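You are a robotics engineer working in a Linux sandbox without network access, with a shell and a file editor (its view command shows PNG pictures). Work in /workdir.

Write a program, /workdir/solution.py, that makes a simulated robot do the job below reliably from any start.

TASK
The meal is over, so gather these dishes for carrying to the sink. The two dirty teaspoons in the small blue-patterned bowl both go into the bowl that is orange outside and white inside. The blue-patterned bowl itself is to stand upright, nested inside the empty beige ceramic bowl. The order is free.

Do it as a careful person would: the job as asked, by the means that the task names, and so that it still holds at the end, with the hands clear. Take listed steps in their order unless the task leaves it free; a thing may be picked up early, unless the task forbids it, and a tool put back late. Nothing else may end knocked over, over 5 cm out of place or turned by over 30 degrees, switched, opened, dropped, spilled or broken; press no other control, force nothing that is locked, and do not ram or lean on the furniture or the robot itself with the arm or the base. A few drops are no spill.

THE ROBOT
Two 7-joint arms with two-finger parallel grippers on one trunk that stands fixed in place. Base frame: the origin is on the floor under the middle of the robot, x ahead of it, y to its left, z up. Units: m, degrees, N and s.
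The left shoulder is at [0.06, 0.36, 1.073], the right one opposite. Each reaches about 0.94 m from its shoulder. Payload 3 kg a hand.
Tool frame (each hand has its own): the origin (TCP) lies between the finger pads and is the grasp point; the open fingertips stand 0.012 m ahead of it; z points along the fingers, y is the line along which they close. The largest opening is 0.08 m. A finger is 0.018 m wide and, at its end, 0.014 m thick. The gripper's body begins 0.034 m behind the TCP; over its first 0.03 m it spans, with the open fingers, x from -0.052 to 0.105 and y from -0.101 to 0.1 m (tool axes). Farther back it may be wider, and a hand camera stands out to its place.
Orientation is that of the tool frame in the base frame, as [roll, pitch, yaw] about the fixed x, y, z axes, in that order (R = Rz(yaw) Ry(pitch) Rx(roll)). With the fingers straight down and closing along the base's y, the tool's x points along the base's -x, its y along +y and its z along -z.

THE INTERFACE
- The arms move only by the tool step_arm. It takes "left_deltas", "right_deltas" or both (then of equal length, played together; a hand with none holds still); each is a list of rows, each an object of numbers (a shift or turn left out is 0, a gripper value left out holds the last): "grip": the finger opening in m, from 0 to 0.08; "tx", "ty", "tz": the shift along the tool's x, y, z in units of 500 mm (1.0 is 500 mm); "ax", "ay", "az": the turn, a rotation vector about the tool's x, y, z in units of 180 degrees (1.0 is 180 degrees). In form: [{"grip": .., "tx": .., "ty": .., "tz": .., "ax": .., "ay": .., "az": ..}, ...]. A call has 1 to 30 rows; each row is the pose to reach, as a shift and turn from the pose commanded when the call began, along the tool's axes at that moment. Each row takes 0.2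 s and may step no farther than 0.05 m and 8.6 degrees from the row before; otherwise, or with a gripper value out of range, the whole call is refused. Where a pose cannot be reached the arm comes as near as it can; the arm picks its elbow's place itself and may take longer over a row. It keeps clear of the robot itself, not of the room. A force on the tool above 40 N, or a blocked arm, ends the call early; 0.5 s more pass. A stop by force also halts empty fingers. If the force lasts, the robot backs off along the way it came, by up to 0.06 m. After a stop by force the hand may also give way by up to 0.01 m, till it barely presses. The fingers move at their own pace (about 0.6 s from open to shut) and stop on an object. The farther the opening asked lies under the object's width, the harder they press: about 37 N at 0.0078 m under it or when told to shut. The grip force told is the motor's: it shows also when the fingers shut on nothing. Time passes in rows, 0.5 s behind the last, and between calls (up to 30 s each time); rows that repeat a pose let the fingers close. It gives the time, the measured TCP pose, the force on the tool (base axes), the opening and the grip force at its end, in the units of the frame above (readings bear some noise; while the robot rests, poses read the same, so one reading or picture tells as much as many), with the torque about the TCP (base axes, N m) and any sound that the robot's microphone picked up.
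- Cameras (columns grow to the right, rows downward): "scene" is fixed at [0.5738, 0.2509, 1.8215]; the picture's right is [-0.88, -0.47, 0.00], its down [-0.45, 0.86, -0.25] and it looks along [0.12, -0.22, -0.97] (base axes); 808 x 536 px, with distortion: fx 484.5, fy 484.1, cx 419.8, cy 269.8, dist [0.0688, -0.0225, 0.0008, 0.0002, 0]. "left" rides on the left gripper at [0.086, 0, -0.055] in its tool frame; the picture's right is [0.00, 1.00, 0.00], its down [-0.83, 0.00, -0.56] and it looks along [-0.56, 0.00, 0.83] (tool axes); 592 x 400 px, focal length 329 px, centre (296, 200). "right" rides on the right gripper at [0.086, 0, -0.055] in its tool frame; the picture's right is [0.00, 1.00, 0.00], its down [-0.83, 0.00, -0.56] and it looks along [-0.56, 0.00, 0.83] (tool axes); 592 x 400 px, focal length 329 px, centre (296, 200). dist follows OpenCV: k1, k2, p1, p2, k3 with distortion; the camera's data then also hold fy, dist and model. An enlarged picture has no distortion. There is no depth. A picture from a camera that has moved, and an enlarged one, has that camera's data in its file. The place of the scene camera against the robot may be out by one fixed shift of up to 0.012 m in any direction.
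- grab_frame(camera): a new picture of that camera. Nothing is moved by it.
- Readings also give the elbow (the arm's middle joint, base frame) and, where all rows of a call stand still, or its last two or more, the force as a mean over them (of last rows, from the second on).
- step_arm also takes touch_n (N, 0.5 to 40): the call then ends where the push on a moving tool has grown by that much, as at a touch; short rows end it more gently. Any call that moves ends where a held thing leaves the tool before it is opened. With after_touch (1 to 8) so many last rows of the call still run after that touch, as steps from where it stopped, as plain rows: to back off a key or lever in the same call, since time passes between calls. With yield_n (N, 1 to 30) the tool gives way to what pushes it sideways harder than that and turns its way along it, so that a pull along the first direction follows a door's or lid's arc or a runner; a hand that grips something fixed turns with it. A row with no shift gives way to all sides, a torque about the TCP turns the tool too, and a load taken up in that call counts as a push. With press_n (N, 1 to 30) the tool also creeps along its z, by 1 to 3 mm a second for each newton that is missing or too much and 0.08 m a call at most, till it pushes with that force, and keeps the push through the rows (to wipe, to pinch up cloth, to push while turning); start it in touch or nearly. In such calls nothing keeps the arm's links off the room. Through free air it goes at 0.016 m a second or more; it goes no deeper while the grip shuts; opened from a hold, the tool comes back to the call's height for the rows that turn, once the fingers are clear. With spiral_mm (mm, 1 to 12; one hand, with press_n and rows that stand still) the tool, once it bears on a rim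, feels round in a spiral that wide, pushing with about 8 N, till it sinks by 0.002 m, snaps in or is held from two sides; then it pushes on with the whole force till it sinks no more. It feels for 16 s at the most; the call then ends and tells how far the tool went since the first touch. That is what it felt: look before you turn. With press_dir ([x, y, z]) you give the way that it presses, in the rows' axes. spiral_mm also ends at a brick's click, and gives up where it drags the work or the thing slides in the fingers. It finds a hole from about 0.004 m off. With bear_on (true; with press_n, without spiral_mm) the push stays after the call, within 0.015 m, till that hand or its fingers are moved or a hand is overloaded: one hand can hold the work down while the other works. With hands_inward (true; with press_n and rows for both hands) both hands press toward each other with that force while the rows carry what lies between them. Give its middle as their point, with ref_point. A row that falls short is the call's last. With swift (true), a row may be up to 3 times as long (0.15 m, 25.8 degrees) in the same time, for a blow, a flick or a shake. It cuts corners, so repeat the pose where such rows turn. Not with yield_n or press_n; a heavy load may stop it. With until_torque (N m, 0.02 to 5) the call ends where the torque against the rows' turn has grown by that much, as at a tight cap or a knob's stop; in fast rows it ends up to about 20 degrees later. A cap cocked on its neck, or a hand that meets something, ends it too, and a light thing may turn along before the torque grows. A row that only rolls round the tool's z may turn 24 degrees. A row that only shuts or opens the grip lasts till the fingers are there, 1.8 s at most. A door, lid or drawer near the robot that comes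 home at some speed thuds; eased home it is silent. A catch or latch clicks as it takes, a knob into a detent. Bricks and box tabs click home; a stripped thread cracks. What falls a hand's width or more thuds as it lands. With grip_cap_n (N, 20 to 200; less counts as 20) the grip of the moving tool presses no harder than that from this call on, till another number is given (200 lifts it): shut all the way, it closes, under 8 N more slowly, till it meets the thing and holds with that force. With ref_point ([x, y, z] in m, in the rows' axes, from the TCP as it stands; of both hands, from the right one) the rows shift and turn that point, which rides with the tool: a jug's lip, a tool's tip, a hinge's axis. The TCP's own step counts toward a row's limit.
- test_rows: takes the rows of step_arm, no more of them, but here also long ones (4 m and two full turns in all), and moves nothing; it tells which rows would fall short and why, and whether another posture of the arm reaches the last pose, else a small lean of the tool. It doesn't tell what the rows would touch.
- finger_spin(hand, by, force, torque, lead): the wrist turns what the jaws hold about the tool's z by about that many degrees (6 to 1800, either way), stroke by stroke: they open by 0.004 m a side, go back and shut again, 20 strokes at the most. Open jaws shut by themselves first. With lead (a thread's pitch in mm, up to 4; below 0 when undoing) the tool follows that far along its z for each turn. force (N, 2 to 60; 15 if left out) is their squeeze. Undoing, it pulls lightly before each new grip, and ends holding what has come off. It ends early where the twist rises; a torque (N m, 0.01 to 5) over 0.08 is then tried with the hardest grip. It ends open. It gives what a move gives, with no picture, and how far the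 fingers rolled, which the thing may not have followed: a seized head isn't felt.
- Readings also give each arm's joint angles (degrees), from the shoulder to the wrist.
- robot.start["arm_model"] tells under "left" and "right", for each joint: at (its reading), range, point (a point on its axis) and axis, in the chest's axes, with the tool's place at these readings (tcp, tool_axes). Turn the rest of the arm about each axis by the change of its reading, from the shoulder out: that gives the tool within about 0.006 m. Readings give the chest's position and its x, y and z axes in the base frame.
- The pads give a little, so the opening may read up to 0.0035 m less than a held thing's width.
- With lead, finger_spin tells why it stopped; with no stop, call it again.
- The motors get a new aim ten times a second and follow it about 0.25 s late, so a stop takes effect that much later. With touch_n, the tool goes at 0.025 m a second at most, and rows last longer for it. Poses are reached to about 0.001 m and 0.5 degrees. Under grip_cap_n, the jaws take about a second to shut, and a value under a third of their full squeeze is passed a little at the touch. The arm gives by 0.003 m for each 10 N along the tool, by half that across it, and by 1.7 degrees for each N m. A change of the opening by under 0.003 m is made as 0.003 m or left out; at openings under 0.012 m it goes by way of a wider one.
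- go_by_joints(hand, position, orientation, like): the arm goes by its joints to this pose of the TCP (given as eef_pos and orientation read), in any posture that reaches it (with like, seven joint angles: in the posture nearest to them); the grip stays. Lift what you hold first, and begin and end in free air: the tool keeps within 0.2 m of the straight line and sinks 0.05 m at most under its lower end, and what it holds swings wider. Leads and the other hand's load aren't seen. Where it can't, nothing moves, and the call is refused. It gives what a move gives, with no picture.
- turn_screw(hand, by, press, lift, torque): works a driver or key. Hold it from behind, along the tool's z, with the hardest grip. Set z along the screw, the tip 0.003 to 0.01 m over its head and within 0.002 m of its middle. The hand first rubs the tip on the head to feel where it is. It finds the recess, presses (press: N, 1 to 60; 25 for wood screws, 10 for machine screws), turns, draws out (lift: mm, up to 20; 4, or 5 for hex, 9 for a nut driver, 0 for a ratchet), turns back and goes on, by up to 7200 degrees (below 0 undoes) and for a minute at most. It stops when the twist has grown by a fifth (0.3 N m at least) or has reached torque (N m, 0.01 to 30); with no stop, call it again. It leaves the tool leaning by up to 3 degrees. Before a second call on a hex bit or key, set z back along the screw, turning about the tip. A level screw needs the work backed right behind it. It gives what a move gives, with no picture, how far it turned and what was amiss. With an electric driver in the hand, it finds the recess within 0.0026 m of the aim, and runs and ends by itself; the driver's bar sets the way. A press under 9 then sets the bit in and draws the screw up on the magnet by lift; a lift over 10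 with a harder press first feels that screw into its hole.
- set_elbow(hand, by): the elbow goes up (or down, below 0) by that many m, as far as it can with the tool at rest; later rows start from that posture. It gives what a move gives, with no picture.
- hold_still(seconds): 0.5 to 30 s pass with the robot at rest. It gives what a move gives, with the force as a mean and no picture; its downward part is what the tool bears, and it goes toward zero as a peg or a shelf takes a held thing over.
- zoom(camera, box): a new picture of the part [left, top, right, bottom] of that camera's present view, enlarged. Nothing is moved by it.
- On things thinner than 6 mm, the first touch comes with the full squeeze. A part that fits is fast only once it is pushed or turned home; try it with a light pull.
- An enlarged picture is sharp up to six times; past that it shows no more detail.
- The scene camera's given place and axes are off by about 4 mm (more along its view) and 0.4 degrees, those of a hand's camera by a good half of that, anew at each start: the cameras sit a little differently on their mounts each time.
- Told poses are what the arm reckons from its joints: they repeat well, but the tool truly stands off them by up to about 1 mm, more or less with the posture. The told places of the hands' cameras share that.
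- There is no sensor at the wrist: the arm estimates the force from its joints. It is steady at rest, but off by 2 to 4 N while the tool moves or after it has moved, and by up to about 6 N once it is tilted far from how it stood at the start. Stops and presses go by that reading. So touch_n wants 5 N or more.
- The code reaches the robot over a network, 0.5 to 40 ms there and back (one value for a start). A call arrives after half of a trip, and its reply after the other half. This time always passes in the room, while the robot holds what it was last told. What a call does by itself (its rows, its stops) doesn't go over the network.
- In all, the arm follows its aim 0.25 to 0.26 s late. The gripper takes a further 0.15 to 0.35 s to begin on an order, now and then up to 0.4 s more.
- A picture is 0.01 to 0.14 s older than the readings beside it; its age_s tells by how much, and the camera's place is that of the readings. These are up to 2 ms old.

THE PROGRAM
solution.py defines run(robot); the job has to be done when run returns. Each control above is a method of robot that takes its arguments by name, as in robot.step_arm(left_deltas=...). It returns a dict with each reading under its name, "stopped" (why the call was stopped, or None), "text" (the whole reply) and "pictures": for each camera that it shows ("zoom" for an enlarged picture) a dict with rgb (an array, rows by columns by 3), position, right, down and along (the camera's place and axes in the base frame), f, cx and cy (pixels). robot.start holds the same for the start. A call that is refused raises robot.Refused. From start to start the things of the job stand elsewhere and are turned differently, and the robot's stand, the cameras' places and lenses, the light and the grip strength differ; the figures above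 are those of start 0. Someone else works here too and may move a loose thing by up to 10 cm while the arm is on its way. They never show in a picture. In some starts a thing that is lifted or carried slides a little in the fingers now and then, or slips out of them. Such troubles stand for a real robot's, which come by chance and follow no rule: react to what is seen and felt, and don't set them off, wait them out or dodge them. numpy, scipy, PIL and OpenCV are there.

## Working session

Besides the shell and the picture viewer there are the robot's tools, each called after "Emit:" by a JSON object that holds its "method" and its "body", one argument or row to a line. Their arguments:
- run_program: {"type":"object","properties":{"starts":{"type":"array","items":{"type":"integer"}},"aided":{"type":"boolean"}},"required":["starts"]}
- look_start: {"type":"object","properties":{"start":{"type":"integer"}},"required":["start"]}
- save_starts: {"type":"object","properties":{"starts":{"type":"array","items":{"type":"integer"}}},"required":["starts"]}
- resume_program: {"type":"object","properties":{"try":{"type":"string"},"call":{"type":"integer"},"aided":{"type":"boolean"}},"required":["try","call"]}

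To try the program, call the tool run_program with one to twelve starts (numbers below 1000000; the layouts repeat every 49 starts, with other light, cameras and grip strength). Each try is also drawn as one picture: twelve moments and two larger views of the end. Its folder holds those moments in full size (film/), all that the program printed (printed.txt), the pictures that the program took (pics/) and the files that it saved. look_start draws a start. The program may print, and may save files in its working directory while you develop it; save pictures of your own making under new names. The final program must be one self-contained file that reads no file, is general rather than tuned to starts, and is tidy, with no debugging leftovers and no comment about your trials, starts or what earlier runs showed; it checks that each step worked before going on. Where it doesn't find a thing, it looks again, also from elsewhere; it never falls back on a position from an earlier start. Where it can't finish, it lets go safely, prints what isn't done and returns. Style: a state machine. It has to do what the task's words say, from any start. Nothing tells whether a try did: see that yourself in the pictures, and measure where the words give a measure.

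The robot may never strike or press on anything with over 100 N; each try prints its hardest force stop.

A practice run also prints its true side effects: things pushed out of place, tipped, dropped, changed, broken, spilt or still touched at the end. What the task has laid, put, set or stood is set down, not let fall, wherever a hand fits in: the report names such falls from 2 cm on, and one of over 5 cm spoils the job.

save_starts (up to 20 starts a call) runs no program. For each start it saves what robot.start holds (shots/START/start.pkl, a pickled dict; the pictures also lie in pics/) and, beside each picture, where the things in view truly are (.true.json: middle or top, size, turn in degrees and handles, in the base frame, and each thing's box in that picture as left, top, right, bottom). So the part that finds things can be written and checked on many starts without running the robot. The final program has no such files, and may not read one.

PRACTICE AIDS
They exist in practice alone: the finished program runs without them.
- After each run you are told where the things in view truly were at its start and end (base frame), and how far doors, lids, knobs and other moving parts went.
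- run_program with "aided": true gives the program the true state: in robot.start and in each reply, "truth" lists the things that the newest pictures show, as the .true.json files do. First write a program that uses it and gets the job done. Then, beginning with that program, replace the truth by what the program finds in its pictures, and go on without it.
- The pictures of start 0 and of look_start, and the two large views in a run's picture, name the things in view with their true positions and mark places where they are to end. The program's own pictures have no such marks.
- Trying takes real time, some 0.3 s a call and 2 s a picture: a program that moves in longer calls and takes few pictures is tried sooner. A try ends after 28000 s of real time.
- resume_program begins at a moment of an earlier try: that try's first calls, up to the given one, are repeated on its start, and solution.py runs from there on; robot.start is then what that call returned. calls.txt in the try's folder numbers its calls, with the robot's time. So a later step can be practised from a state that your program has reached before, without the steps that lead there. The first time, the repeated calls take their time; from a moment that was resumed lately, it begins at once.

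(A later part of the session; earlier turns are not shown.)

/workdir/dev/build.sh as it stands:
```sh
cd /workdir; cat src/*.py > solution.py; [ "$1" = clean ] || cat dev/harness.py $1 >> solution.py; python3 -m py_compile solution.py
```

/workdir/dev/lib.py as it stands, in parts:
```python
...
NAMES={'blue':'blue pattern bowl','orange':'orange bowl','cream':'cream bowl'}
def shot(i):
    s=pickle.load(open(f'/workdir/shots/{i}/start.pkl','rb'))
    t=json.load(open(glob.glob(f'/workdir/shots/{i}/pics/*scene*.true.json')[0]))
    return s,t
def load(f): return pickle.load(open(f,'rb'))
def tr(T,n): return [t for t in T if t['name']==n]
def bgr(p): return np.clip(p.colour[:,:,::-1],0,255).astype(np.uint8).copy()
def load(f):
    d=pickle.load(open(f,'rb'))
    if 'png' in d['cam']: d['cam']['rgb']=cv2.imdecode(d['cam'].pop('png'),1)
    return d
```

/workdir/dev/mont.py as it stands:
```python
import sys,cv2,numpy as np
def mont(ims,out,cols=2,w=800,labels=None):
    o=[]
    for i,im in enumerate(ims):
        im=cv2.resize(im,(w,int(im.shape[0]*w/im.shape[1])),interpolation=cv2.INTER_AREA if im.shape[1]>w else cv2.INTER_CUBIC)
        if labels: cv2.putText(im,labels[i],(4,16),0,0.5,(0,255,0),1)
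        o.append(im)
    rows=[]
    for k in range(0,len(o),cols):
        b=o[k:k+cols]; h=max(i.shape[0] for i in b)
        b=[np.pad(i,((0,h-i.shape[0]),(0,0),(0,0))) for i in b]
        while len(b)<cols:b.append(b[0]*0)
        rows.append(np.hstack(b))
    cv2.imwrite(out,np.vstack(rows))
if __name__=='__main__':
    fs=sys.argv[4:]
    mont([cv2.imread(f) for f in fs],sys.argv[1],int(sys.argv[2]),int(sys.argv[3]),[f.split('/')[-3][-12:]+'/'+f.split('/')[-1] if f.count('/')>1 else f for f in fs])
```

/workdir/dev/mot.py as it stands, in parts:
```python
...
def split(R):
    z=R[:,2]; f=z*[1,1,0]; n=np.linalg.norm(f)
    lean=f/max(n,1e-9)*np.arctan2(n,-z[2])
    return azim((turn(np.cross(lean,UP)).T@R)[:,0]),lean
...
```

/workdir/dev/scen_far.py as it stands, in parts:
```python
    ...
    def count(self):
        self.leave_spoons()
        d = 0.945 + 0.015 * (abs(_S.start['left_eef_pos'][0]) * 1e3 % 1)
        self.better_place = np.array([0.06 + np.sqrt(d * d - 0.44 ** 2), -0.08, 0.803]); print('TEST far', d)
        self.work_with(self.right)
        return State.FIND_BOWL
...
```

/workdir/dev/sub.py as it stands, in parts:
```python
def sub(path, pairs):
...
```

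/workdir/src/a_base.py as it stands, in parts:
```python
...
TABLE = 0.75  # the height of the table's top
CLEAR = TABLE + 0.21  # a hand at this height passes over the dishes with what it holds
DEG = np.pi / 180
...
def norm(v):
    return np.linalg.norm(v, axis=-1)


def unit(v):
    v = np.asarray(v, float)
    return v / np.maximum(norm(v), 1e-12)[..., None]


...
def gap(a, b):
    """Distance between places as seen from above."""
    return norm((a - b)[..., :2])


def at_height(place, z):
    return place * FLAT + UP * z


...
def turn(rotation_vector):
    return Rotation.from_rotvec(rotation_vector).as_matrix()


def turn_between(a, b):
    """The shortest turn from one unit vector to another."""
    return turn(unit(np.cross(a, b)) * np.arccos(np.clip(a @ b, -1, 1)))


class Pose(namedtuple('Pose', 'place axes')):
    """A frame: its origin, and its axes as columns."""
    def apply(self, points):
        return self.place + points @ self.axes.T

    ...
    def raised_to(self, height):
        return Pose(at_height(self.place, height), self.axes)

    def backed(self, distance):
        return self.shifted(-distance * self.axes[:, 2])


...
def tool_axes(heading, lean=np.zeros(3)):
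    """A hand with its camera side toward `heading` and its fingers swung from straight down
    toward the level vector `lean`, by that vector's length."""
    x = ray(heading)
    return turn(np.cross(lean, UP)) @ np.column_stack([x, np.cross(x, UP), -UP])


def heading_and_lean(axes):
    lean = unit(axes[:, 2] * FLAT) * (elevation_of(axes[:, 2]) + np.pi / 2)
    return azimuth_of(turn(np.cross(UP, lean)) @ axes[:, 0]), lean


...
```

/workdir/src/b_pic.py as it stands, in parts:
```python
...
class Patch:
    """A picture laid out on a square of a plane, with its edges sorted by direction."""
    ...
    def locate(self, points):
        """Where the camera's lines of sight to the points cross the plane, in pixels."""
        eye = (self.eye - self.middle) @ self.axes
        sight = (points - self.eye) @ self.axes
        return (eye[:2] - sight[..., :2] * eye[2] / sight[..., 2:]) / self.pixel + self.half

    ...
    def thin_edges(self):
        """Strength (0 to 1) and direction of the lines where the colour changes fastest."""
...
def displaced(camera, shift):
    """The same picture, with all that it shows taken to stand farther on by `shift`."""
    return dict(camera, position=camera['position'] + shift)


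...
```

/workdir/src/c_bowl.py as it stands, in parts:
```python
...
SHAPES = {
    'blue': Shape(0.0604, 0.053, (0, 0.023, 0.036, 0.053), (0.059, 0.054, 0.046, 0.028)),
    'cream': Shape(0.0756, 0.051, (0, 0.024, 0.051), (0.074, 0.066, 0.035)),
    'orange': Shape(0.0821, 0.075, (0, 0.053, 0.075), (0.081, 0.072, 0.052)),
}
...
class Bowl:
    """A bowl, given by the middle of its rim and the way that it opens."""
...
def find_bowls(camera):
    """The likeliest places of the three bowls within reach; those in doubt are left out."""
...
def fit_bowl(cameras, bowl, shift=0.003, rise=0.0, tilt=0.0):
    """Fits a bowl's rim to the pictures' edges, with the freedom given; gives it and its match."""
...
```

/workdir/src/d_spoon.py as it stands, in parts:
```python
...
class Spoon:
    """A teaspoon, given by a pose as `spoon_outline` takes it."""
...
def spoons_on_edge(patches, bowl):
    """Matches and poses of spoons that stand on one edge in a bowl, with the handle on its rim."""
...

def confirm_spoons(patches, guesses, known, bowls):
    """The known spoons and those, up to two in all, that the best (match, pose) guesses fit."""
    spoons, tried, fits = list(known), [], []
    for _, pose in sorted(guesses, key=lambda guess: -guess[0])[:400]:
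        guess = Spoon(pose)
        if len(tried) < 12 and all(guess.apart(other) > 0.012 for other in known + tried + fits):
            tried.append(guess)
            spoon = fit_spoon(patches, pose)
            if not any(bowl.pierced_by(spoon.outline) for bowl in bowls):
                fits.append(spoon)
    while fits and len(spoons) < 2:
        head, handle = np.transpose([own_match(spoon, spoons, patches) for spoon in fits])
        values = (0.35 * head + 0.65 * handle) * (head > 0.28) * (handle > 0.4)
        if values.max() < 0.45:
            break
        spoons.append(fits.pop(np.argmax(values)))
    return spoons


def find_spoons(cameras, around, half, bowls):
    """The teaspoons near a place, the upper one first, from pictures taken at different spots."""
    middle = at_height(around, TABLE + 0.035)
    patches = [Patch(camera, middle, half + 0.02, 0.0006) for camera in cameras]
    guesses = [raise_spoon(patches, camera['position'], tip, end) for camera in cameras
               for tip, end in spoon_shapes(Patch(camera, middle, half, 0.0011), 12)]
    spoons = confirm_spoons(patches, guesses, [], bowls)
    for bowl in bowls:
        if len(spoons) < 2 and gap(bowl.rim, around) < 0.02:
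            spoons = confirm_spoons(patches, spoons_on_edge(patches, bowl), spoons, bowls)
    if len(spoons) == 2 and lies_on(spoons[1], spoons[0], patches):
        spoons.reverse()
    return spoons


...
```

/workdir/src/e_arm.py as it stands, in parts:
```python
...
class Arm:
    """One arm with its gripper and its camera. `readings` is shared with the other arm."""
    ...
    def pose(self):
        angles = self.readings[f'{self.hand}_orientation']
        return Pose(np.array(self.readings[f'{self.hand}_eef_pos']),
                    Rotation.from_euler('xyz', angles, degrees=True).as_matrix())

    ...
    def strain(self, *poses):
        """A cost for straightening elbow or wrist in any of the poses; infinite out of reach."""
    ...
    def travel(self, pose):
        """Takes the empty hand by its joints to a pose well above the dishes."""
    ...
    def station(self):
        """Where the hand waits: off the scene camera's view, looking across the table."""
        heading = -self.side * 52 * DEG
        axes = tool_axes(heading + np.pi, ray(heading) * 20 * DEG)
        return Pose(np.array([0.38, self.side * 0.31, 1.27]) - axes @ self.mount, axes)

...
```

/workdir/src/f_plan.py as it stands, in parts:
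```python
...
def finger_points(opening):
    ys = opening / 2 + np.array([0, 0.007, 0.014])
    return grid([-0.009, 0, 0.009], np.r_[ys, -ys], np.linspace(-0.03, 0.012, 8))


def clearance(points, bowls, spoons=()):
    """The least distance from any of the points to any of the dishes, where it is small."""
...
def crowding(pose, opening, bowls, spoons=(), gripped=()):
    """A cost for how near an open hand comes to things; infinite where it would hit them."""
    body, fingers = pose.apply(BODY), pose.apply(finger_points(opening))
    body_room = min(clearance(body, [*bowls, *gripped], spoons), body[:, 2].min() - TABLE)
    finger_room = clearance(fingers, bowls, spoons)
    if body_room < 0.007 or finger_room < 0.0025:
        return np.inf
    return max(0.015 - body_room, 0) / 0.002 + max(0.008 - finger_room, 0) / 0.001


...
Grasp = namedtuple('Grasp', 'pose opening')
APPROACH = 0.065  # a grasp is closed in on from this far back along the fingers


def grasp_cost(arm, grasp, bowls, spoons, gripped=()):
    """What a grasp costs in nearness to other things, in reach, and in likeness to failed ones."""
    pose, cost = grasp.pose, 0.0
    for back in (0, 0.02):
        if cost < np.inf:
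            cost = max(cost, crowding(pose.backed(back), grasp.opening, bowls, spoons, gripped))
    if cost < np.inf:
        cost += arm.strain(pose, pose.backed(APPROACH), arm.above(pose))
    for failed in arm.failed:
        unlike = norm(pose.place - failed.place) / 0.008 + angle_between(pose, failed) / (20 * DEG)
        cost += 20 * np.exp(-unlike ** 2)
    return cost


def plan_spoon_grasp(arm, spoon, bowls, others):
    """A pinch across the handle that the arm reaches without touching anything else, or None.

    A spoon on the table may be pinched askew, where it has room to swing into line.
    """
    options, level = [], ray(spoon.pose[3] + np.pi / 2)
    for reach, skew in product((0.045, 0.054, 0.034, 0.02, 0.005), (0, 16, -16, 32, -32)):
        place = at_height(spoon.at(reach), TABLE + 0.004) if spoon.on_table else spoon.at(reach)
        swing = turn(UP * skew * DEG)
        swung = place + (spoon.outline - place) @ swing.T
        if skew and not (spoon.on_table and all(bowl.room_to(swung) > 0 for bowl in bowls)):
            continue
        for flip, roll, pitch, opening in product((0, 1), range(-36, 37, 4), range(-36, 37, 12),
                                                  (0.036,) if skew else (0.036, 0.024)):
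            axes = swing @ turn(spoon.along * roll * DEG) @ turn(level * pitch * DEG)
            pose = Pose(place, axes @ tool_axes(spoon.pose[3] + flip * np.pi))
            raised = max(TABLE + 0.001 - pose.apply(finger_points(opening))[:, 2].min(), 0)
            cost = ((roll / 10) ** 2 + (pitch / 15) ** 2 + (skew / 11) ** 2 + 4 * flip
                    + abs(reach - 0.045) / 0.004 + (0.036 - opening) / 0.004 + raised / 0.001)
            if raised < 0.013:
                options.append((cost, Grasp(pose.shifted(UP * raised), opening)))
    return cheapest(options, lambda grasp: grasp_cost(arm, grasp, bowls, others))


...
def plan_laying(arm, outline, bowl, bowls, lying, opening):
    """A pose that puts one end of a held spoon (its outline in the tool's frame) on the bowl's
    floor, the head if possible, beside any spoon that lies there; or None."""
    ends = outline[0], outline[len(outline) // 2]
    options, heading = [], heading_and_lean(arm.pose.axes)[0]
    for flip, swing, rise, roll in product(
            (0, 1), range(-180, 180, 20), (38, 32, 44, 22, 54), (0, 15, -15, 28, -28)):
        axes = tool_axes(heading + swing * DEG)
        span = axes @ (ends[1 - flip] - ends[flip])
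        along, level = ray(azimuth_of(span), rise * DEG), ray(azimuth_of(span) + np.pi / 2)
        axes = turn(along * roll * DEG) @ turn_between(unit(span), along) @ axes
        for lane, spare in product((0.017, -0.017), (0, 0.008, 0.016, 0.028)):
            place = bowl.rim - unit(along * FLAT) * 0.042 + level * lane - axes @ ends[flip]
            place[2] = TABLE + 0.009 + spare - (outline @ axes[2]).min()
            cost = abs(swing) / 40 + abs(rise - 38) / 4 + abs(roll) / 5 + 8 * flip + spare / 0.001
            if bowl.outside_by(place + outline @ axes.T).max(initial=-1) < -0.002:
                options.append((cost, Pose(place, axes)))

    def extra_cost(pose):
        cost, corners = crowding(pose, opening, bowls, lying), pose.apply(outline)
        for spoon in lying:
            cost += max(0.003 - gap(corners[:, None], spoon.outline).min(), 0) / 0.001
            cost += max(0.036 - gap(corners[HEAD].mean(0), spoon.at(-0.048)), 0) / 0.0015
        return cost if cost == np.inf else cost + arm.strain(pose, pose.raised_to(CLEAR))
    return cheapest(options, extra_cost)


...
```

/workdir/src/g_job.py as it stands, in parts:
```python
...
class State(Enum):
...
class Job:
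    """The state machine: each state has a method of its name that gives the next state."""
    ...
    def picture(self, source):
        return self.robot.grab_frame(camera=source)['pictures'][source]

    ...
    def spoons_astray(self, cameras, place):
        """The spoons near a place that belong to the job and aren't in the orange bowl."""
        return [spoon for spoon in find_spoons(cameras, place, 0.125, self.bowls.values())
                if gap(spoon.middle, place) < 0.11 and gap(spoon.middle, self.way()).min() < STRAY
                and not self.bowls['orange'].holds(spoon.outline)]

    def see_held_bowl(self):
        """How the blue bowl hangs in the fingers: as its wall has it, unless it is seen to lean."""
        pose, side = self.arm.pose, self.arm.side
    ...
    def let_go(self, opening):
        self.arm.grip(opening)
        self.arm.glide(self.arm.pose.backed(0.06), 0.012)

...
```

View /workdir/dev/v.png

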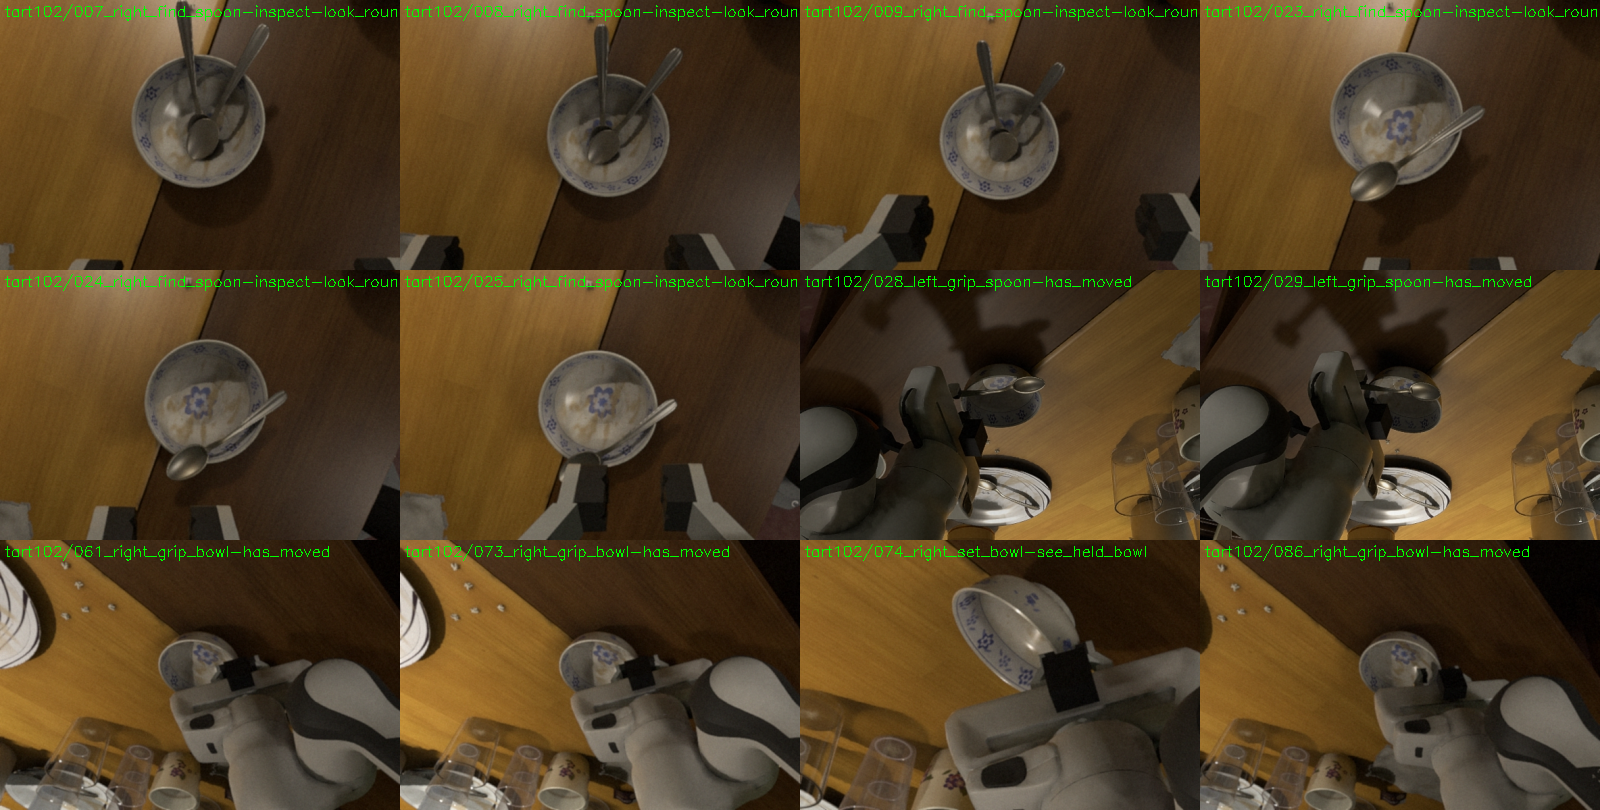

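```bash
cd /workdir && cat dev/lib.py; python3 - <<'E'
import glob,re
import numpy as np
print('--- bowl grips')
for d in sorted(glob.glob('runs/0*/log.txt')):
    L=open(d).read().split('\n'); st=''
    out=[]
    for i,l in enumerate(L):
        if l.startswith('STATE'): st=l[6:]; prev=None
        m=re.search(r' w ([\d.]+)',l)
        if m and st=='GRIP_BOWL':
            w=float(m.group(1))
            if prev and prev>0.011 and w<0.011:
                m2=re.search(r' w ([\d.]+)',L[i+1]); out.append((w,m2 and float(m2.group(1))))
            prev=w
    if out: print(d[5:-8],out,end='; ')
E
```

```text
import glob,pickle,json,sys,time
for f in sorted(glob.glob('/workdir/src/*.py')): exec(compile(open(f).read(),f,'exec'))
sys.path.insert(0,'/workdir/dev')
from mont import mont
np.set_printoptions(precision=4,suppress=True,linewidth=170)
NAMES={'blue':'blue pattern bowl','orange':'orange bowl','cream':'cream bowl'}
def shot(i):
    s=pickle.load(open(f'/workdir/shots/{i}/start.pkl','rb'))
    t=json.load(open(glob.glob(f'/workdir/shots/{i}/pics/*scene*.true.json')[0]))
    return s,t
def load(f): return pickle.load(open(f,'rb'))
def tr(T,n): return [t for t in T if t['name']==n]
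def bgr(p): return np.clip(p.colour[:,:,::-1],0,255).astype(np.uint8).copy()
def load(f):
    d=pickle.load(open(f,'rb'))
    if 'png' in d['cam']: d['cam']['rgb']=cv2.imdecode(d['cam'].pop('png'),1)
    return d
--- bowl grips
008_start0 [(0.0029, 0.0029)]; 008_start2 [(0.0047, 0.0047)]; 009_start11 [(0.0045, 0.0045)]; 009_start17 [(0.0029, 0.0029)]; 009_start20 [(0.0034, 0.0034), (0.0027, 0.0027)]; 009_start23 [(0.0027, 0.0027)]; 009_start26 [(0.0045, 0.0045)]; 009_start8 [(0.0039, 0.0039), (0.0046, 0.0046), (0.0039, 0.0039), (0.0039, 0.0037), (0.0027, 0.0027), (0.0037, 0.0037), (0.0034, 0.0034)]; 010_start12 [(0.0049, 0.0049)]; 010_start14 [(0.0029, 0.0029)]; 010_start20 [(0.0027, 0.0027)]; 010_start22 [(0.0036, 0.0036)]; 010_start5 [(0.0029, 0.0029)]; 010_start8 [(0.0027, 0.0027)]; 011_start1 [(0.0042, 0.0042)]; 011_start23 [(0.0044, 0.0043)]; 012_start1 [(0.0042, 0.0042)]; 014_start11 [(0.0048, 0.0045)]; 014_start17 [(0.0029, 0.0029)]; 014_start20 [(0.0034, 0.0034)]; 014_start23 [(0.0044, 0.0044), (0.0036, 0.0026)]; 015_start13 [(0.004, 0.0036), (0.005, 0.0043)]; 015_start15 [(0.0031, 0.0029), (0.0099, None)]; 015_start19 [(0.0027, 0.0027), (0.0049, 0.0049)]; 015_start2 [(0.0029, 0.0029), (0.0047, 0.0047)]; 015_start21 [(0.0039, 0.0039)]; 015_start3 [(0.0028, 0.0028), (0.0032, 0.003), (0.0028, 0.0028)]; 015_start7 [(0.0038, 0.0035), (0.0038, 0.0038)]; 015_start9 [(0.003, 0.003)]; 016_start49 [(0.0027, 0.0027)]; 016_start50 [(0.0028, 0.0028)]; 016_start51 [(0.003, 0.003)]; 016_start52 [(0.0035, 0.0035)]; 016_start53 [(0.0044, 0.0044)]; 016_start54 [(0.0034, 0.0034)]; 016_start55 [(0.0032, 0.0032)]; 016_start56 [(0.0041, 0.0041)]; 016_start57 [(0.0029, 0.0029)]; 016_start58 [(0.0036, 0.0036)]; 016_start59 [(0.0028, 0.0028)]; 016_start60 [(0.0043, 0.004)]; 017_start61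 [(0.0048, 0.0048)]; 017_start62 [(0.0036, 0.0036)]; 017_start63 [(0.0029, 0.0029)]; 017_start64 [(0.003, 0.003)]; 017_start65 [(0.0043, 0.0043)]; 017_start66 [(0.0028, 0.0028)]; 017_start67 [(0.0028, 0.0028)]; 017_start68 [(0.0048, 0.0048)]; 017_start69 [(0.0038, 0.003)]; 017_start70 [(0.0046, 0.0046)]; 017_start71 [(0.004, 0.004)]; 017_start72 [(0.0033, 0.0033)]; 018_start100 [(0.0027, 0.0027)]; 018_start101 [(0.0039, 0.0039)]; 018_start102 [(0.0044, 0.0), (0.0048, 0.0164), (0.0028, 0.0028)]; 018_start103 [(0.0028, 0.0028)]; 018_start73 [(0.0037, 0.0027)]; 018_start74 [(0.0028, 0.0028)]; 018_start75 [(0.0044, 0.0044)]; 018_start76 [(0.0029, 0.0029)]; 018_start77 [(0.0042, 0.0042)]; 018_start78 [(0.0027, 0.0027)]; 018_start98 [(0.0027, 0.0027)]; 018_start99 [(0.0042, 0.0042)]; 
```

```bash
cd /workdir && python3 - <<'E'
import glob,re
import numpy as np
acc=[];rest=[]
for d in sorted(glob.glob('runs/01[0-9]*/log.txt')):
    L=open(d).read().split('\n'); st=''; first=True
    for l in L:
        if l.startswith('STATE'): st=l[6:]
        if 'find_spoons' in l:
            n=int(re.search(r'N=(\d)',l).group(1)); body,r=l.split('REST')
            k=re.search(r'\[(\d+)\]',l).group(1)
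            vals=re.findall(r'(?:N=\d|\|) \[\s*([\d.]+)\s+([\d.]+)\s*\]',body)
            for v in vals: acc.append((0.35*float(v[0])+0.65*float(v[1]),float(v[0]),float(v[1]),d[5:-8],k,st))
            m=re.search(r'\[\s*([\d.]+)\s+([\d.]+)\s*\]',r)
            if n<2 and m: rest.append((0.35*float(m.group(1))+0.65*float(m.group(2)),float(m.group(1)),float(m.group(2)),d[5:-8],k,st,n,first and st=='FIND_SPOON'))
            if st=='FIND_SPOON': first=False
acc.sort(); rest.sort(key=lambda r:-min(r[1]/0.28,r[2]/0.4,r[0]/0.45))
print(len(acc),len(rest))
for a in acc[:14]: print('acc %.3f'%a[0],*a[1:])
for a in rest[:24]: print('rest %.3f'%a[0],*a[1:])
print([r for r in rest if r[-1]])
E
```

```text
546 492
acc 0.451 0.36 0.5 011_start1 129 SEARCH_TABLE
acc 0.455 0.39 0.49 011_start1 173 SEARCH_TABLE
acc 0.463 0.45 0.47 012_start23 88 COUNT_SPOONS
acc 0.482 0.3 0.58 018_start102 10 FIND_SPOON
acc 0.487 0.5 0.48 012_start23 88 COUNT_SPOONS
acc 0.493 0.48 0.5 011_start29 114 SEARCH_TABLE
acc 0.497 0.51 0.49 011_start29 21 FIND_SPOON
acc 0.508 0.43 0.55 015_start21 9 FIND_SPOON
acc 0.510 0.49 0.52 017_start65 10 FIND_SPOON
acc 0.512 0.48 0.53 010_start14 37 COUNT_SPOONS
acc 0.513 0.39 0.58 017_start70 10 FIND_SPOON
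acc 0.514 0.41 0.57 012_start17 60 COUNT_SPOONS
acc 0.514 0.69 0.42 011_start29 129 COUNT_SPOONS
acc 0.516 0.51 0.52 012_start17 21 FIND_SPOON
rest 0.448 0.37 0.49 018_start102 10 FIND_SPOON 1 True
rest 0.434 0.33 0.49 011_start1 61 COUNT_SPOONS 1 False
rest 0.454 0.59 0.38 011_start1 97 COUNT_SPOONS 1 False
rest 0.424 0.34 0.47 011_start1 159 COUNT_SPOONS 1 False
rest 0.419 0.27 0.5 011_start29 99 SEARCH_TABLE 0 False
rest 0.429 0.26 0.52 012_start23 56 FIND_SPOON 0 False
rest 0.426 0.53 0.37 011_start1 129 SEARCH_TABLE 1 False
rest 0.416 0.26 0.5 011_start1 210 SEARCH_TABLE 0 False
rest 0.413 0.27 0.49 012_start0 111 COUNT_SPOONS 1 False
rest 0.403 0.28 0.47 012_start1 75 FIND_SPOON 0 False
rest 0.403 0.26 0.48 011_start1 185 FIND_SPOON 0 False
rest 0.403 0.26 0.48 012_start0 33 COUNT_SPOONS 1 False
rest 0.569 0.25 0.74 011_start1 115 COUNT_SPOONS 1 False
rest 0.406 0.25 0.49 011_start23 142 FIND_SPOON 1 False
rest 0.406 0.25 0.49 012_start0 124 COUNT_SPOONS 1 False
rest 0.419 0.25 0.51 012_start23 60 SEARCH_TABLE 1 False
rest 0.412 0.25 0.5 018_start98 6 COUNT_SPOONS 0 False
rest 0.401 0.29 0.46 012_start0 5 COUNT_SPOONS 0 False
rest 0.400 0.27 0.47 016_start60 29 COUNT_SPOONS 0 False
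rest 0.398 0.3 0.45 016_start60 17 COUNT_SPOONS 0 False
rest 0.396 0.26 0.47 011_start23 178 FIND_SPOON 1 False
rest 0.396 0.26 0.47 012_start0 137 COUNT_SPOONS 1 False
rest 0.394 0.27 0.46 012_start18 5 COUNT_SPOONS 0 False
rest 0.393 0.25 0.47 012_start18 33 COUNT_SPOONS 1 False
[(0.448, 0.37, 0.49, '018_start102', '10', 'FIND_SPOON', 1, True)]
```

```bash
cd /workdir && cat > dev/t20.py <<'E'
exec(open('/workdir/dev/lib.py').read())
d=sys.argv[1]; ns=[int(x) for x in sys.argv[2].split(',')]
D=[load(glob.glob(f'{d}/{n:03d}_*.pkl')[0]) for n in ns]
cams=[x['cam'] for x in D]
T=[t for x in D for t in (x['truth'] or [])]
b=tr(T,NAMES[sys.argv[3]])[0]
bowl=Bowl(sys.argv[3],at_height(np.array(b['centre']),TABLE+SHAPES[sys.argv[3]].height))
fit,m=fit_bowl(cams,bowl,0.003,0.003); st=Bowl(bowl.name,at_height(fit.rim,bowl.rim[2])); cams=[displaced(c,st.rim-fit.rim) for c in cams]
_om=own_match
def own_match(s,o,p):
    r=_om(s,o,p); print(len(o),np.round(r,2),s.middle,(s.pose[3:]/DEG).round()); return r
sp=find_spoons(cams,st.rim,0.125,[st])
print([(t['centre'],t['yaw'],t['tilt']) for t in tr(T,'dirty teaspoon')[:2]])
ims=[]
for c in cams:
    p=Patch(c,at_height(st.rim,TABLE+0.035),0.125,0.0006); im=np.clip(bgr(p)*1.6,0,255).astype(np.uint8)
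    e=p.thin_edges()[0]; ims.append(im); e=cv2.cvtColor((e*255).astype(np.uint8),cv2.COLOR_GRAY2BGR)
    for s in sp:
        for q in p.locate(s.outline): cv2.circle(e,(int(q[0]),int(q[1])),1,(0,0,255),-1)
    ims.append(e)
mont(ims[::2]+ims[1::2],'dev/v.png',3,480,['']*6)
E
python3 dev/t20.py runs/018_start102 7,8,9 blue
```

```text
0 [0.43 0.48] [ 0.735  -0.1429  0.7908] [-104.   23.   -2.]
0 [0.3  0.58] [ 0.7659 -0.1431  0.7902] [-64.  25. -11.]
0 [0.29 0.58] [ 0.7657 -0.1433  0.7899] [-64.  25. -14.]
0 [0.28 0.56] [ 0.7656 -0.1425  0.7936] [-64.  23. 198.]
0 [0.3  0.58] [ 0.766  -0.1432  0.7901] [-64.  25. -12.]
0 [0.26 0.56] [ 0.7657 -0.1429  0.7939] [-64.  22. 203.]
0 [0.14 0.39] [ 0.7714 -0.1623  0.8232] [-57. -27. 202.]
1 [0.37 0.48] [ 0.735  -0.1429  0.7908] [-104.   23.   -2.]
1 [0. 0.] [ 0.7659 -0.1431  0.7902] [-64.  25. -11.]
1 [0. 0.] [ 0.7657 -0.1433  0.7899] [-64.  25. -14.]
1 [0.13 0.  ] [ 0.7656 -0.1425  0.7936] [-64.  23. 198.]
1 [0.1 0. ] [ 0.7657 -0.1429  0.7939] [-64.  22. 203.]
1 [0.12 0.03] [ 0.7714 -0.1623  0.8232] [-57. -27. 202.]
1 [0.19 0.01] [ 0.769  -0.1316  0.7873] [286.  17. 100.]
1 [0.2  0.01] [ 0.7685 -0.1326  0.792 ] [285.  21. 102.]
1 [0.19 0.01] [ 0.7688 -0.1318  0.7884] [286.  18. 100.]
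1 [0.25 0.03] [ 0.7701 -0.1352  0.7875] [284.  26. 100.]
1 [0.19 0.  ] [ 0.7679 -0.1301  0.7892] [285.  23. 101.]
1 [0.21 0.01] [ 0.7693 -0.1322  0.7857] [286.  19. 100.]
1 [0.28 0.37] [ 0.7632 -0.1571  0.7929] [272.  25. -85.]
1 [0.03 0.  ] [ 0.7696 -0.1334  0.7932] [294.  30. 109.]
1 [0.02 0.1 ] [ 0.766  -0.1483  0.7956] [286.  39. -98.]
1 [0.08 0.41] [ 0.7398 -0.1398  0.7888] [249.  22. 112.]
1 [0.21 0.  ] [ 0.7694 -0.1326  0.7849] [286.  20. 101.]
1 [0.01 0.01] [ 0.7702 -0.1336  0.7931] [294.  28. 107.]
[([0.766, -0.142, 0.79], -64.0, 29), ([0.735, -0.141, 0.79], -104.0, 24)]
```

View /workdir/dev/v.png

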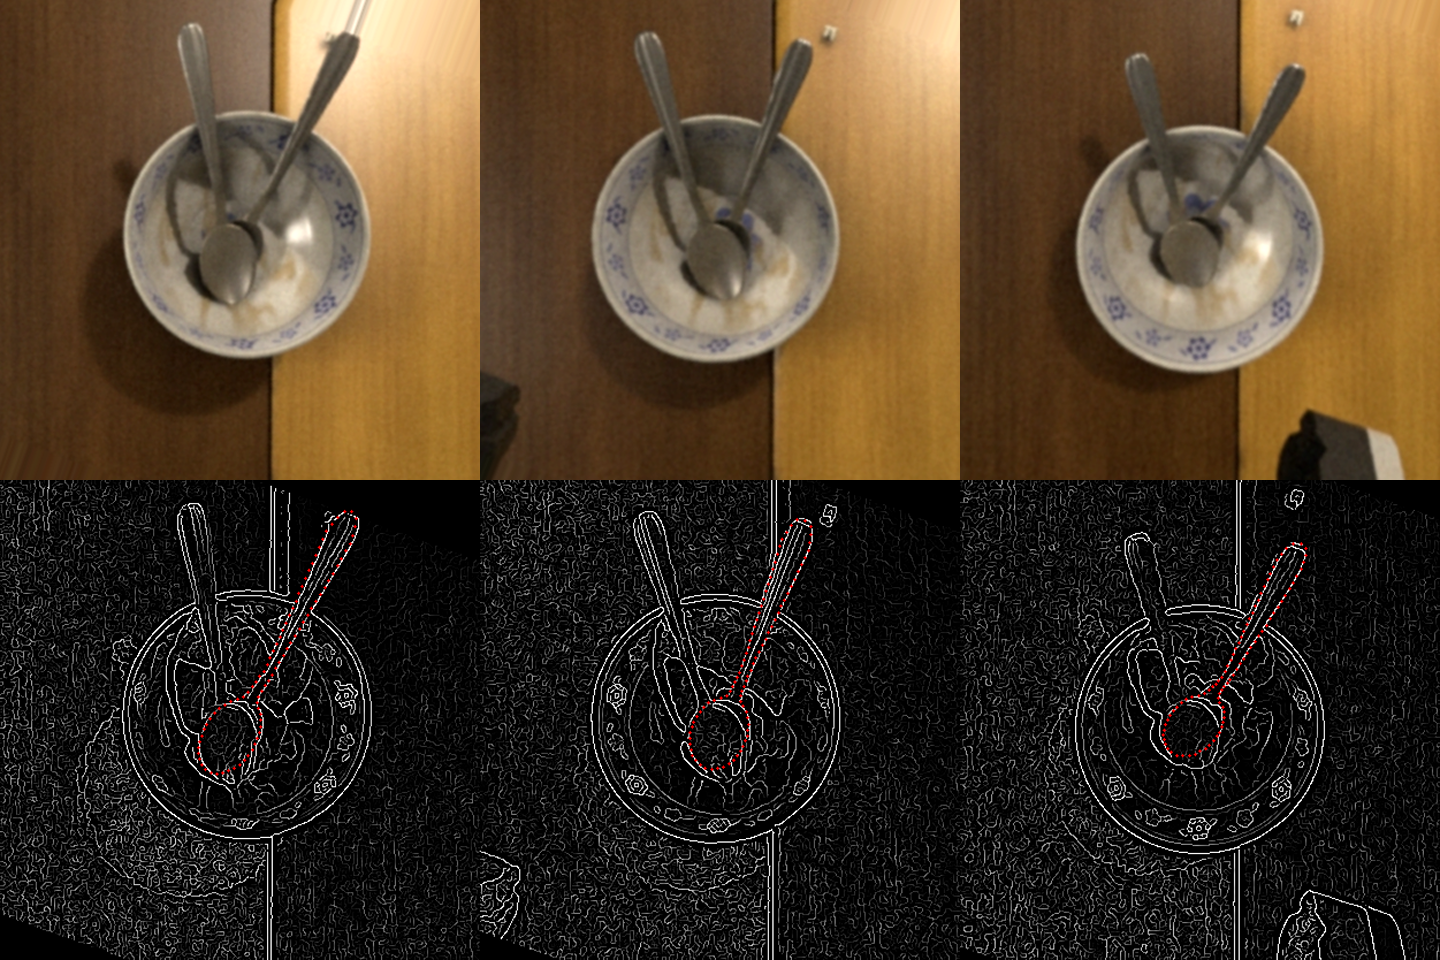

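```bash
cd /workdir && python3 - <<'E'
import glob,re
import numpy as np
R=[]
for d in sorted(glob.glob('runs/01[1-9]*/log.txt')):
    held=''
    for l in open(d):
        if 'fit_held' in l: held=l.split("s ('")[1].split("'")[0]
        m=re.search(r'plan_laying.* lean \[(.*)\]',l)
        if m: R.append((np.linalg.norm([float(x) for x in m.group(1).split()]),d[5:-8],held))
R.sort(reverse=True); print(len(R),np.percentile([r[0] for r in R],[10,50,75,90,95]))
for r in R[:14]: print('%.0f'%r[0],*r[1:])
E
sed -n '78,95p' runs/018_start75/log.txt | sed 's/ \+/ /g' | cut -c1-200; grep -B8 "slipped" runs/018_start75/log.txt | sed 's/ \+/ /g' | cut -c1-200
```

```text
111 [11.04536102 17.02938637 20.88061302 29.68164416 39.12168046]
72 018_start75 0.64 pitch -34 (exp -26) [ 0.0436 -0.0147] roll 270
58 011_start24 0.53 pitch -13 (exp -19) [ 0.0512 -0.001 ] roll 180
47 011_start29 0.54 pitch -8 (exp -6) [ 0.0528 -0.0067] roll 180
41 012_start17 0.31 pitch 79 (exp 28) [ 0.0647 -0.009 ] roll 0
41 011_start4 0.69 pitch -3 (exp -3) [ 0.0186 -0.0109] roll 0
40 012_start1 0.63 pitch -2 (exp -2) [ 0.0434 -0.0105] roll 0
38 018_start100 0.65 pitch 15 (exp 15) [0.0467 0.008 ] roll 270
36 015_start15 0.48 pitch 2 (exp -3) [ 0.0623 -0.0108] roll 90
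35 018_start99 0.55 pitch 73 (exp 27) [ 0.0653 -0.0129] roll 0
33 012_start23 0.62 pitch 5 (exp -18) [ 0.0473 -0.0077] roll 180
30 016_start56 0.50 pitch 68 (exp 22) [ 0.057  -0.0063] roll 0
30 015_start2 0.61 pitch 14 (exp 14) [0.0457 0.0063] roll 270
30 016_start50 0.77 pitch 14 (exp 14) [ 0.0455 -0.0001] roll 0
29 012_start23 0.73 pitch 15 (exp 15) [0.0475 0.0038] roll 270
 [34] find_spoons 12.1s N=1 [0.51 0.77] [ 0.6128 -0.4566 0.7905] [-165. 31. 5.] err [ 0. -0. -3.] 4 REST [0.05 0.06]
STATE FIND_SPOON
 c75 go_b right t101.0 [0.6833, -0.0288, 0.9707] [36, 40, 1, 76, -35, 78, -62] F [0.4, 0.1, 0.1] w 0.019 
 c77 go_b right t102.7 [0.7744, -0.0468, 0.9762] [30, 58, 2, 44, -29, 84, -75] F [0.1, 0.0, -0.6] w 0.019 
 c79 go_b right t104.8 [0.7184, -0.1273, 0.9783] [24, 33, 2, 86, -30, 66, -71] F [0.0, 0.2, -0.1] w 0.019 
 [38] inspect blue [ 0.7497 -0.1092 0.803 ] err 1 dz 2 bias [ 3. -6. -0.] m 0.75 0.12 0.09 0.85 0.40
 [38] find_spoons 9.8s N=1 [0.38 0.79] [ 0.682 -0.2315 0.7536] [87. -2. 5.] err [-0. 1. -5.] 7 REST [0.25 0.33]
STATE SEARCH_TABLE
 c82 go_b right t112.9 [0.4411, -0.2314, 1.2473] [14, -38, -1, 133, 13, 69, -41] F [0.8, 0.5, 0.1] w 0.019 
 [39] changed_places 0.1s [array([ 0.6711, -0.2512]), array([ 0.5211, -0.4732])]
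 c84 go_b right t115.4 [0.619, -0.1606, 0.9698] [28, 21, 1, 107, -36, 70, -53] F [-0.1, 0.1, 0.5] w 0.019 
 c86 go_b right t116.5 [0.7063, -0.1945, 0.9759] [21, 29, 0, 92, -30, 67, -65] F [-0.2, -0.2, 1.0] w 0.019 
 c88 go_b right t118.7 [0.6371, -0.2638, 0.9778] [16, 14, -1, 115, -31, 57, -66] F [-0.3, 0.2, 1.3] w 0.019 
 [42] find_spoons 4.5s N=1 [0.76 0.81] [ 0.6829 -0.231 0.7587] [88. -2. -3.] err [0. 1. 1.] 9 REST [0.12 0.31]
STATE GRIP_SPOON
 [42] plan_spoon_grasp 0.8s [ 0.6847 -0.1861 0.7656] hd 72 lean [ 8. 23. -0.] open 0.036
 c90 go_b right t127.5 [0.6663, -0.1918, 0.9603] [14, 17, -2, 116, 35, 39, 95] F [-0.3, 0.5, -0.6] w 0.019 
 c91 step right t129.2 [0.6753, -0.2108, 0.8249] [10, 33, 2, 114, 44, 28, 81] F [-0.9, 1.4, 0.8] w 0.036 
 c22 step right t31.7 [0.7239, -0.18, 0.8388] [14, 41, 2, 94, -2, 45, -59] F [-0.9, 1.5, 0.6] w 0.0364 
 [12] has_moved blue no m 0.38
 c24 step right t33.6 [0.7249, -0.1803, 0.8094] [15, 44, 1, 93, -1, 43, -59] F [0.1, 0.8, 1.2] w 0.0364 
 [13] has_moved blue no m 0.32 0.32 0.15 0.21
 c26 step right t35.4 [0.7244, -0.1808, 0.8089] [15, 44, 1, 93, -1, 43, -59] F [-0.4, 0.1, 1.1] w 0.0112 
 c27 step right t36.9 [0.7242, -0.1808, 0.8584] [14, 39, 1, 94, -1, 47, -59] F [-0.5, -0.1, -0.5] w 0.0112 
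STATE LAY_SPOON
 c28 step right t38.4 [0.7051, -0.1862, 0.96] [14, 27, 2, 97, -1, 56, -59] F [-0.7, -0.3, 0.3] w 0.0 stopped in row 5 (right hand): the held thing left the tool; the commanded pose is now the 
In LAY_SPOON, the held thing slipped out of the fingers.
```

```bash
cd /workdir && cp -r src src_v018 && cat > /tmp/ed.py <<'E'
exec(open('dev/sub.py').read())
sub('src/d_spoon.py',[
("def confirm_spoons(patches, guesses, known, bowls):","def confirm_spoons(patches, guesses, known, bowls, strictness):"),
("""        head, handle = np.transpose([own_match(spoon, spoons, patches) for spoon in fits])
        values = (0.35 * head + 0.65 * handle) * (head > 0.28) * (handle > 0.4)
        if values.max() < 0.45:""",
"""        matches = [own_match(spoon, spoons, patches) for spoon in fits]
        head, handle = np.transpose(matches) / strictness
        values = (0.35 * head + 0.65 * handle) * (head > 0.28) * (handle > 0.4)
        if values.max() < 0.425:"""),
("def find_spoons(cameras, around, half, bowls):","def find_spoons(cameras, around, half, bowls, strictness=1.0):"),
("spoons = confirm_spoons(patches, guesses, [], bowls)","spoons = confirm_spoons(patches, guesses, [], bowls, strictness)"),
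("spoons = confirm_spoons(patches, spoons_on_edge(patches, bowl), spoons, bowls)","spoons = confirm_spoons(patches, spoons_on_edge(patches, bowl), spoons, bowls, 1.0)"),
])
sub('src/g_job.py',[
('''        """The spoons near a place that belong to the job and aren't in the orange bowl."""
        return [spoon for spoon in find_spoons(cameras, place, 0.125, self.bowls.values())
''','''        """The spoons near a place that belong to the job and aren't in the orange bowl.

        Until something has been gripped, both are known to be there, so fainter ones count.
        """
        spoons = find_spoons(cameras, place, 0.125, self.bowls.values(), 1 if self.grasp else 0.8)
        return [spoon for spoon in spoons
'''),
])
sub('src/f_plan.py',[
("max(0.008 - finger_room, 0) / 0.001","(max(0.008 - finger_room, 0) / 0.0015) ** 2"),
("product((0.045, 0.054, 0.034, 0.02, 0.005), (0, 16, -16, 32, -32))","product((0.045, 0.054, 0.061, 0.034, 0.02, 0.005), (0, 16, -16, 32, -32))"),
("""        axes = turn(along * roll * DEG) @ turn_between(unit(span), along) @ axes
""","""        axes = turn(along * roll * DEG) @ turn_between(unit(span), along) @ axes
        awkward = max(np.arccos(-axes[2, 2]) / DEG - 45, 0) / 6 + 8 * flip
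"""),
("abs(roll) / 5 + 8 * flip + spare / 0.001","abs(roll) / 5 + spare / 0.001 + awkward"),
("""        return cost if cost == np.inf else cost + arm.strain(pose, pose.raised_to(CLEAR))
""","""        if cost < np.inf:
            cost += arm.strain(pose, pose.raised_to(CLEAR), pose.backed(RETREAT))
        return cost
"""),
("""APPROACH = 0.065  # a grasp is closed in on from this far back along the fingers
""","""APPROACH = 0.065  # a grasp is closed in on from this far back along the fingers
RETREAT = 0.06  # and the opened hand draws back this far
"""),
])
sub('src/g_job.py',[("self.arm.pose.backed(0.06), 0.012","self.arm.pose.backed(RETREAT), 0.012")])
E
python3 /tmp/ed.py; awk 'length>100' src/*.py; cat dev/t13.py | head -30; ls shots
```

```text
exec(open('dev/lib.py').read())
import types
rng=np.random.default_rng(int(sys.argv[1])); from collections import Counter
C=Counter()
for k in range(int(sys.argv[2])):
    i=rng.integers(30); s,t=shot(i); T=t if isinstance(t,list) else t.get('things',t)
    robot=types.SimpleNamespace(start=s); arm=Arm(robot,'right',dict(s))
    B={n:Bowl(n,at_height(np.array(tr(T,NAMES[n])[0]['centre']),TABLE+SHAPES[n].height)) for n in NAMES}
    while True:
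        u=rng.random()**2; c=B['blue'].rim*(1-u)+B['orange'].rim*u+[-0.03,-0.05,0]+rng.normal(0,0.06,3)
        sp=Spoon(np.r_[c[:2],TABLE+0.007,rng.uniform(-np.pi,np.pi),0,0])
        if all((b.outside_by(sp.outline)>0.002).all() for b in B.values()): break
    t0=time.time(); g=plan_spoon_grasp(arm,sp,list(B.values()),[]); dt=time.time()-t0
    under=[n for n,b in B.items() if gap(sp.outline,b.rim).min()<b.shape.radius]
    if g and under: g=None
    if g:
        sk=(heading_and_lean(g.pose.axes)[0]-sp.pose[3]+np.pi/2)%np.pi-np.pi/2
        r='square' if abs(sk)<0.15 else 'skew'
    else:
        t0=time.time(); g=plan_dragging(arm,sp,list(B.values()),[]); dt=time.time()-t0; g2=g and plan_spoon_grasp(arm,Spoon(sp.pose+np.r_[g[1],0,0,0]),list(B.values()),[])
        r='drag' if g2 else 'drag-nograsp' if g else 'none'
        if not g: print(i,'none',(sp.middle-B['orange'].rim).round(3),round(sp.pose[3]/DEG),sp.middle[:2],'free' if plan_spoon_grasp(arm,sp,[],[]) else 'UNREACH',round(dt,1),flush=True)
    C[r]+=1; C['under',r]+=bool(under)
print(C)
0
1
10
11
12
13
14
15
16
17
18
19
2
20
21
22
23
24
25
26
27
28
29
3
4
5
6
7
8
9
```

```bash
cd /workdir && cat > dev/t21.py <<'E'
exec(open('dev/lib.py').read())
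import types
s,t=shot(4); arm=Arm(types.SimpleNamespace(start=s),'right',dict(s))
B=[Bowl('blue',np.array([0.7496,-0.1119,0.803])),Bowl('orange',np.array([0.615,-0.374,0.825])),Bowl('cream',np.array([0.652,0.2,0.801]))]
sp=Spoon(np.r_[0.7199,-0.0895,0.8054,np.radians([-126,-5,5])])
g=plan_spoon_grasp(arm,sp,B,[]); h,l=heading_and_lean(g.pose.axes)
print(g.pose.place,h/DEG,l/DEG,g.opening,(g.pose.place-sp.middle)@sp.along,clearance(g.pose.apply(finger_points(g.opening)),B))
p=Pose(np.array([0.6937,-0.1259,0.8016]),tool_axes(-125*DEG,np.array([17,3,0])*DEG)); print('old room',clearance(p.apply(finger_points(0.036)),B))
E
python3 dev/t21.py; python3 dev/t20.py runs/018_start102 7,8,9 blue | head -9; python3 dev/t13.py 1 40 | tail -1
```

```text
[ 0.7    -0.1169  0.8024] -124.95032052382716 [-9.7351  6.9376 -0.    ] 0.036 0.034 0.002861902916220833
old room 0.002659213862022437
0 [0.43 0.48] [ 0.735  -0.1429  0.7908] [-104.   23.   -2.]
0 [0.3  0.58] [ 0.7659 -0.1431  0.7902] [-64.  25. -11.]
0 [0.29 0.58] [ 0.7657 -0.1433  0.7899] [-64.  25. -14.]
0 [0.28 0.56] [ 0.7656 -0.1425  0.7936] [-64.  23. 198.]
0 [0.3  0.58] [ 0.766  -0.1432  0.7901] [-64.  25. -12.]
0 [0.26 0.56] [ 0.7657 -0.1429  0.7939] [-64.  22. 203.]
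0 [0.14 0.39] [ 0.7714 -0.1623  0.8232] [-57. -27. 202.]
1 [0.37 0.48] [ 0.735  -0.1429  0.7908] [-104.   23.   -2.]
1 [0. 0.] [ 0.7659 -0.1431  0.7902] [-64.  25. -11.]
Counter({'drag': 14, 'skew': 12, ('under', 'drag'): 10, 'none': 7, 'square': 6, ('under', 'none'): 5, 'drag-nograsp': 1, ('under', 'drag-nograsp'): 1, ('under', 'square'): 0, ('under', 'skew'): 0})
```

```bash
cd /workdir && cat > dev/scen_survey.py <<'E'
def scenario():
    def sv(self):
        for arm in (self.arm, self.watcher): arm.travel(arm.station())
        for src in ('scene', 'left', 'right'):
            r = find_bowls(self.picture(src))
            print(src, {k: round(float(gap(b.rim, _S.T[k]) * 1000)) for k, b in r.items() if k in _S.T})
        return State.END
    Job.survey = sv
E
sh dev/build.sh dev/scen_survey.py
```

```text
(no output)
```

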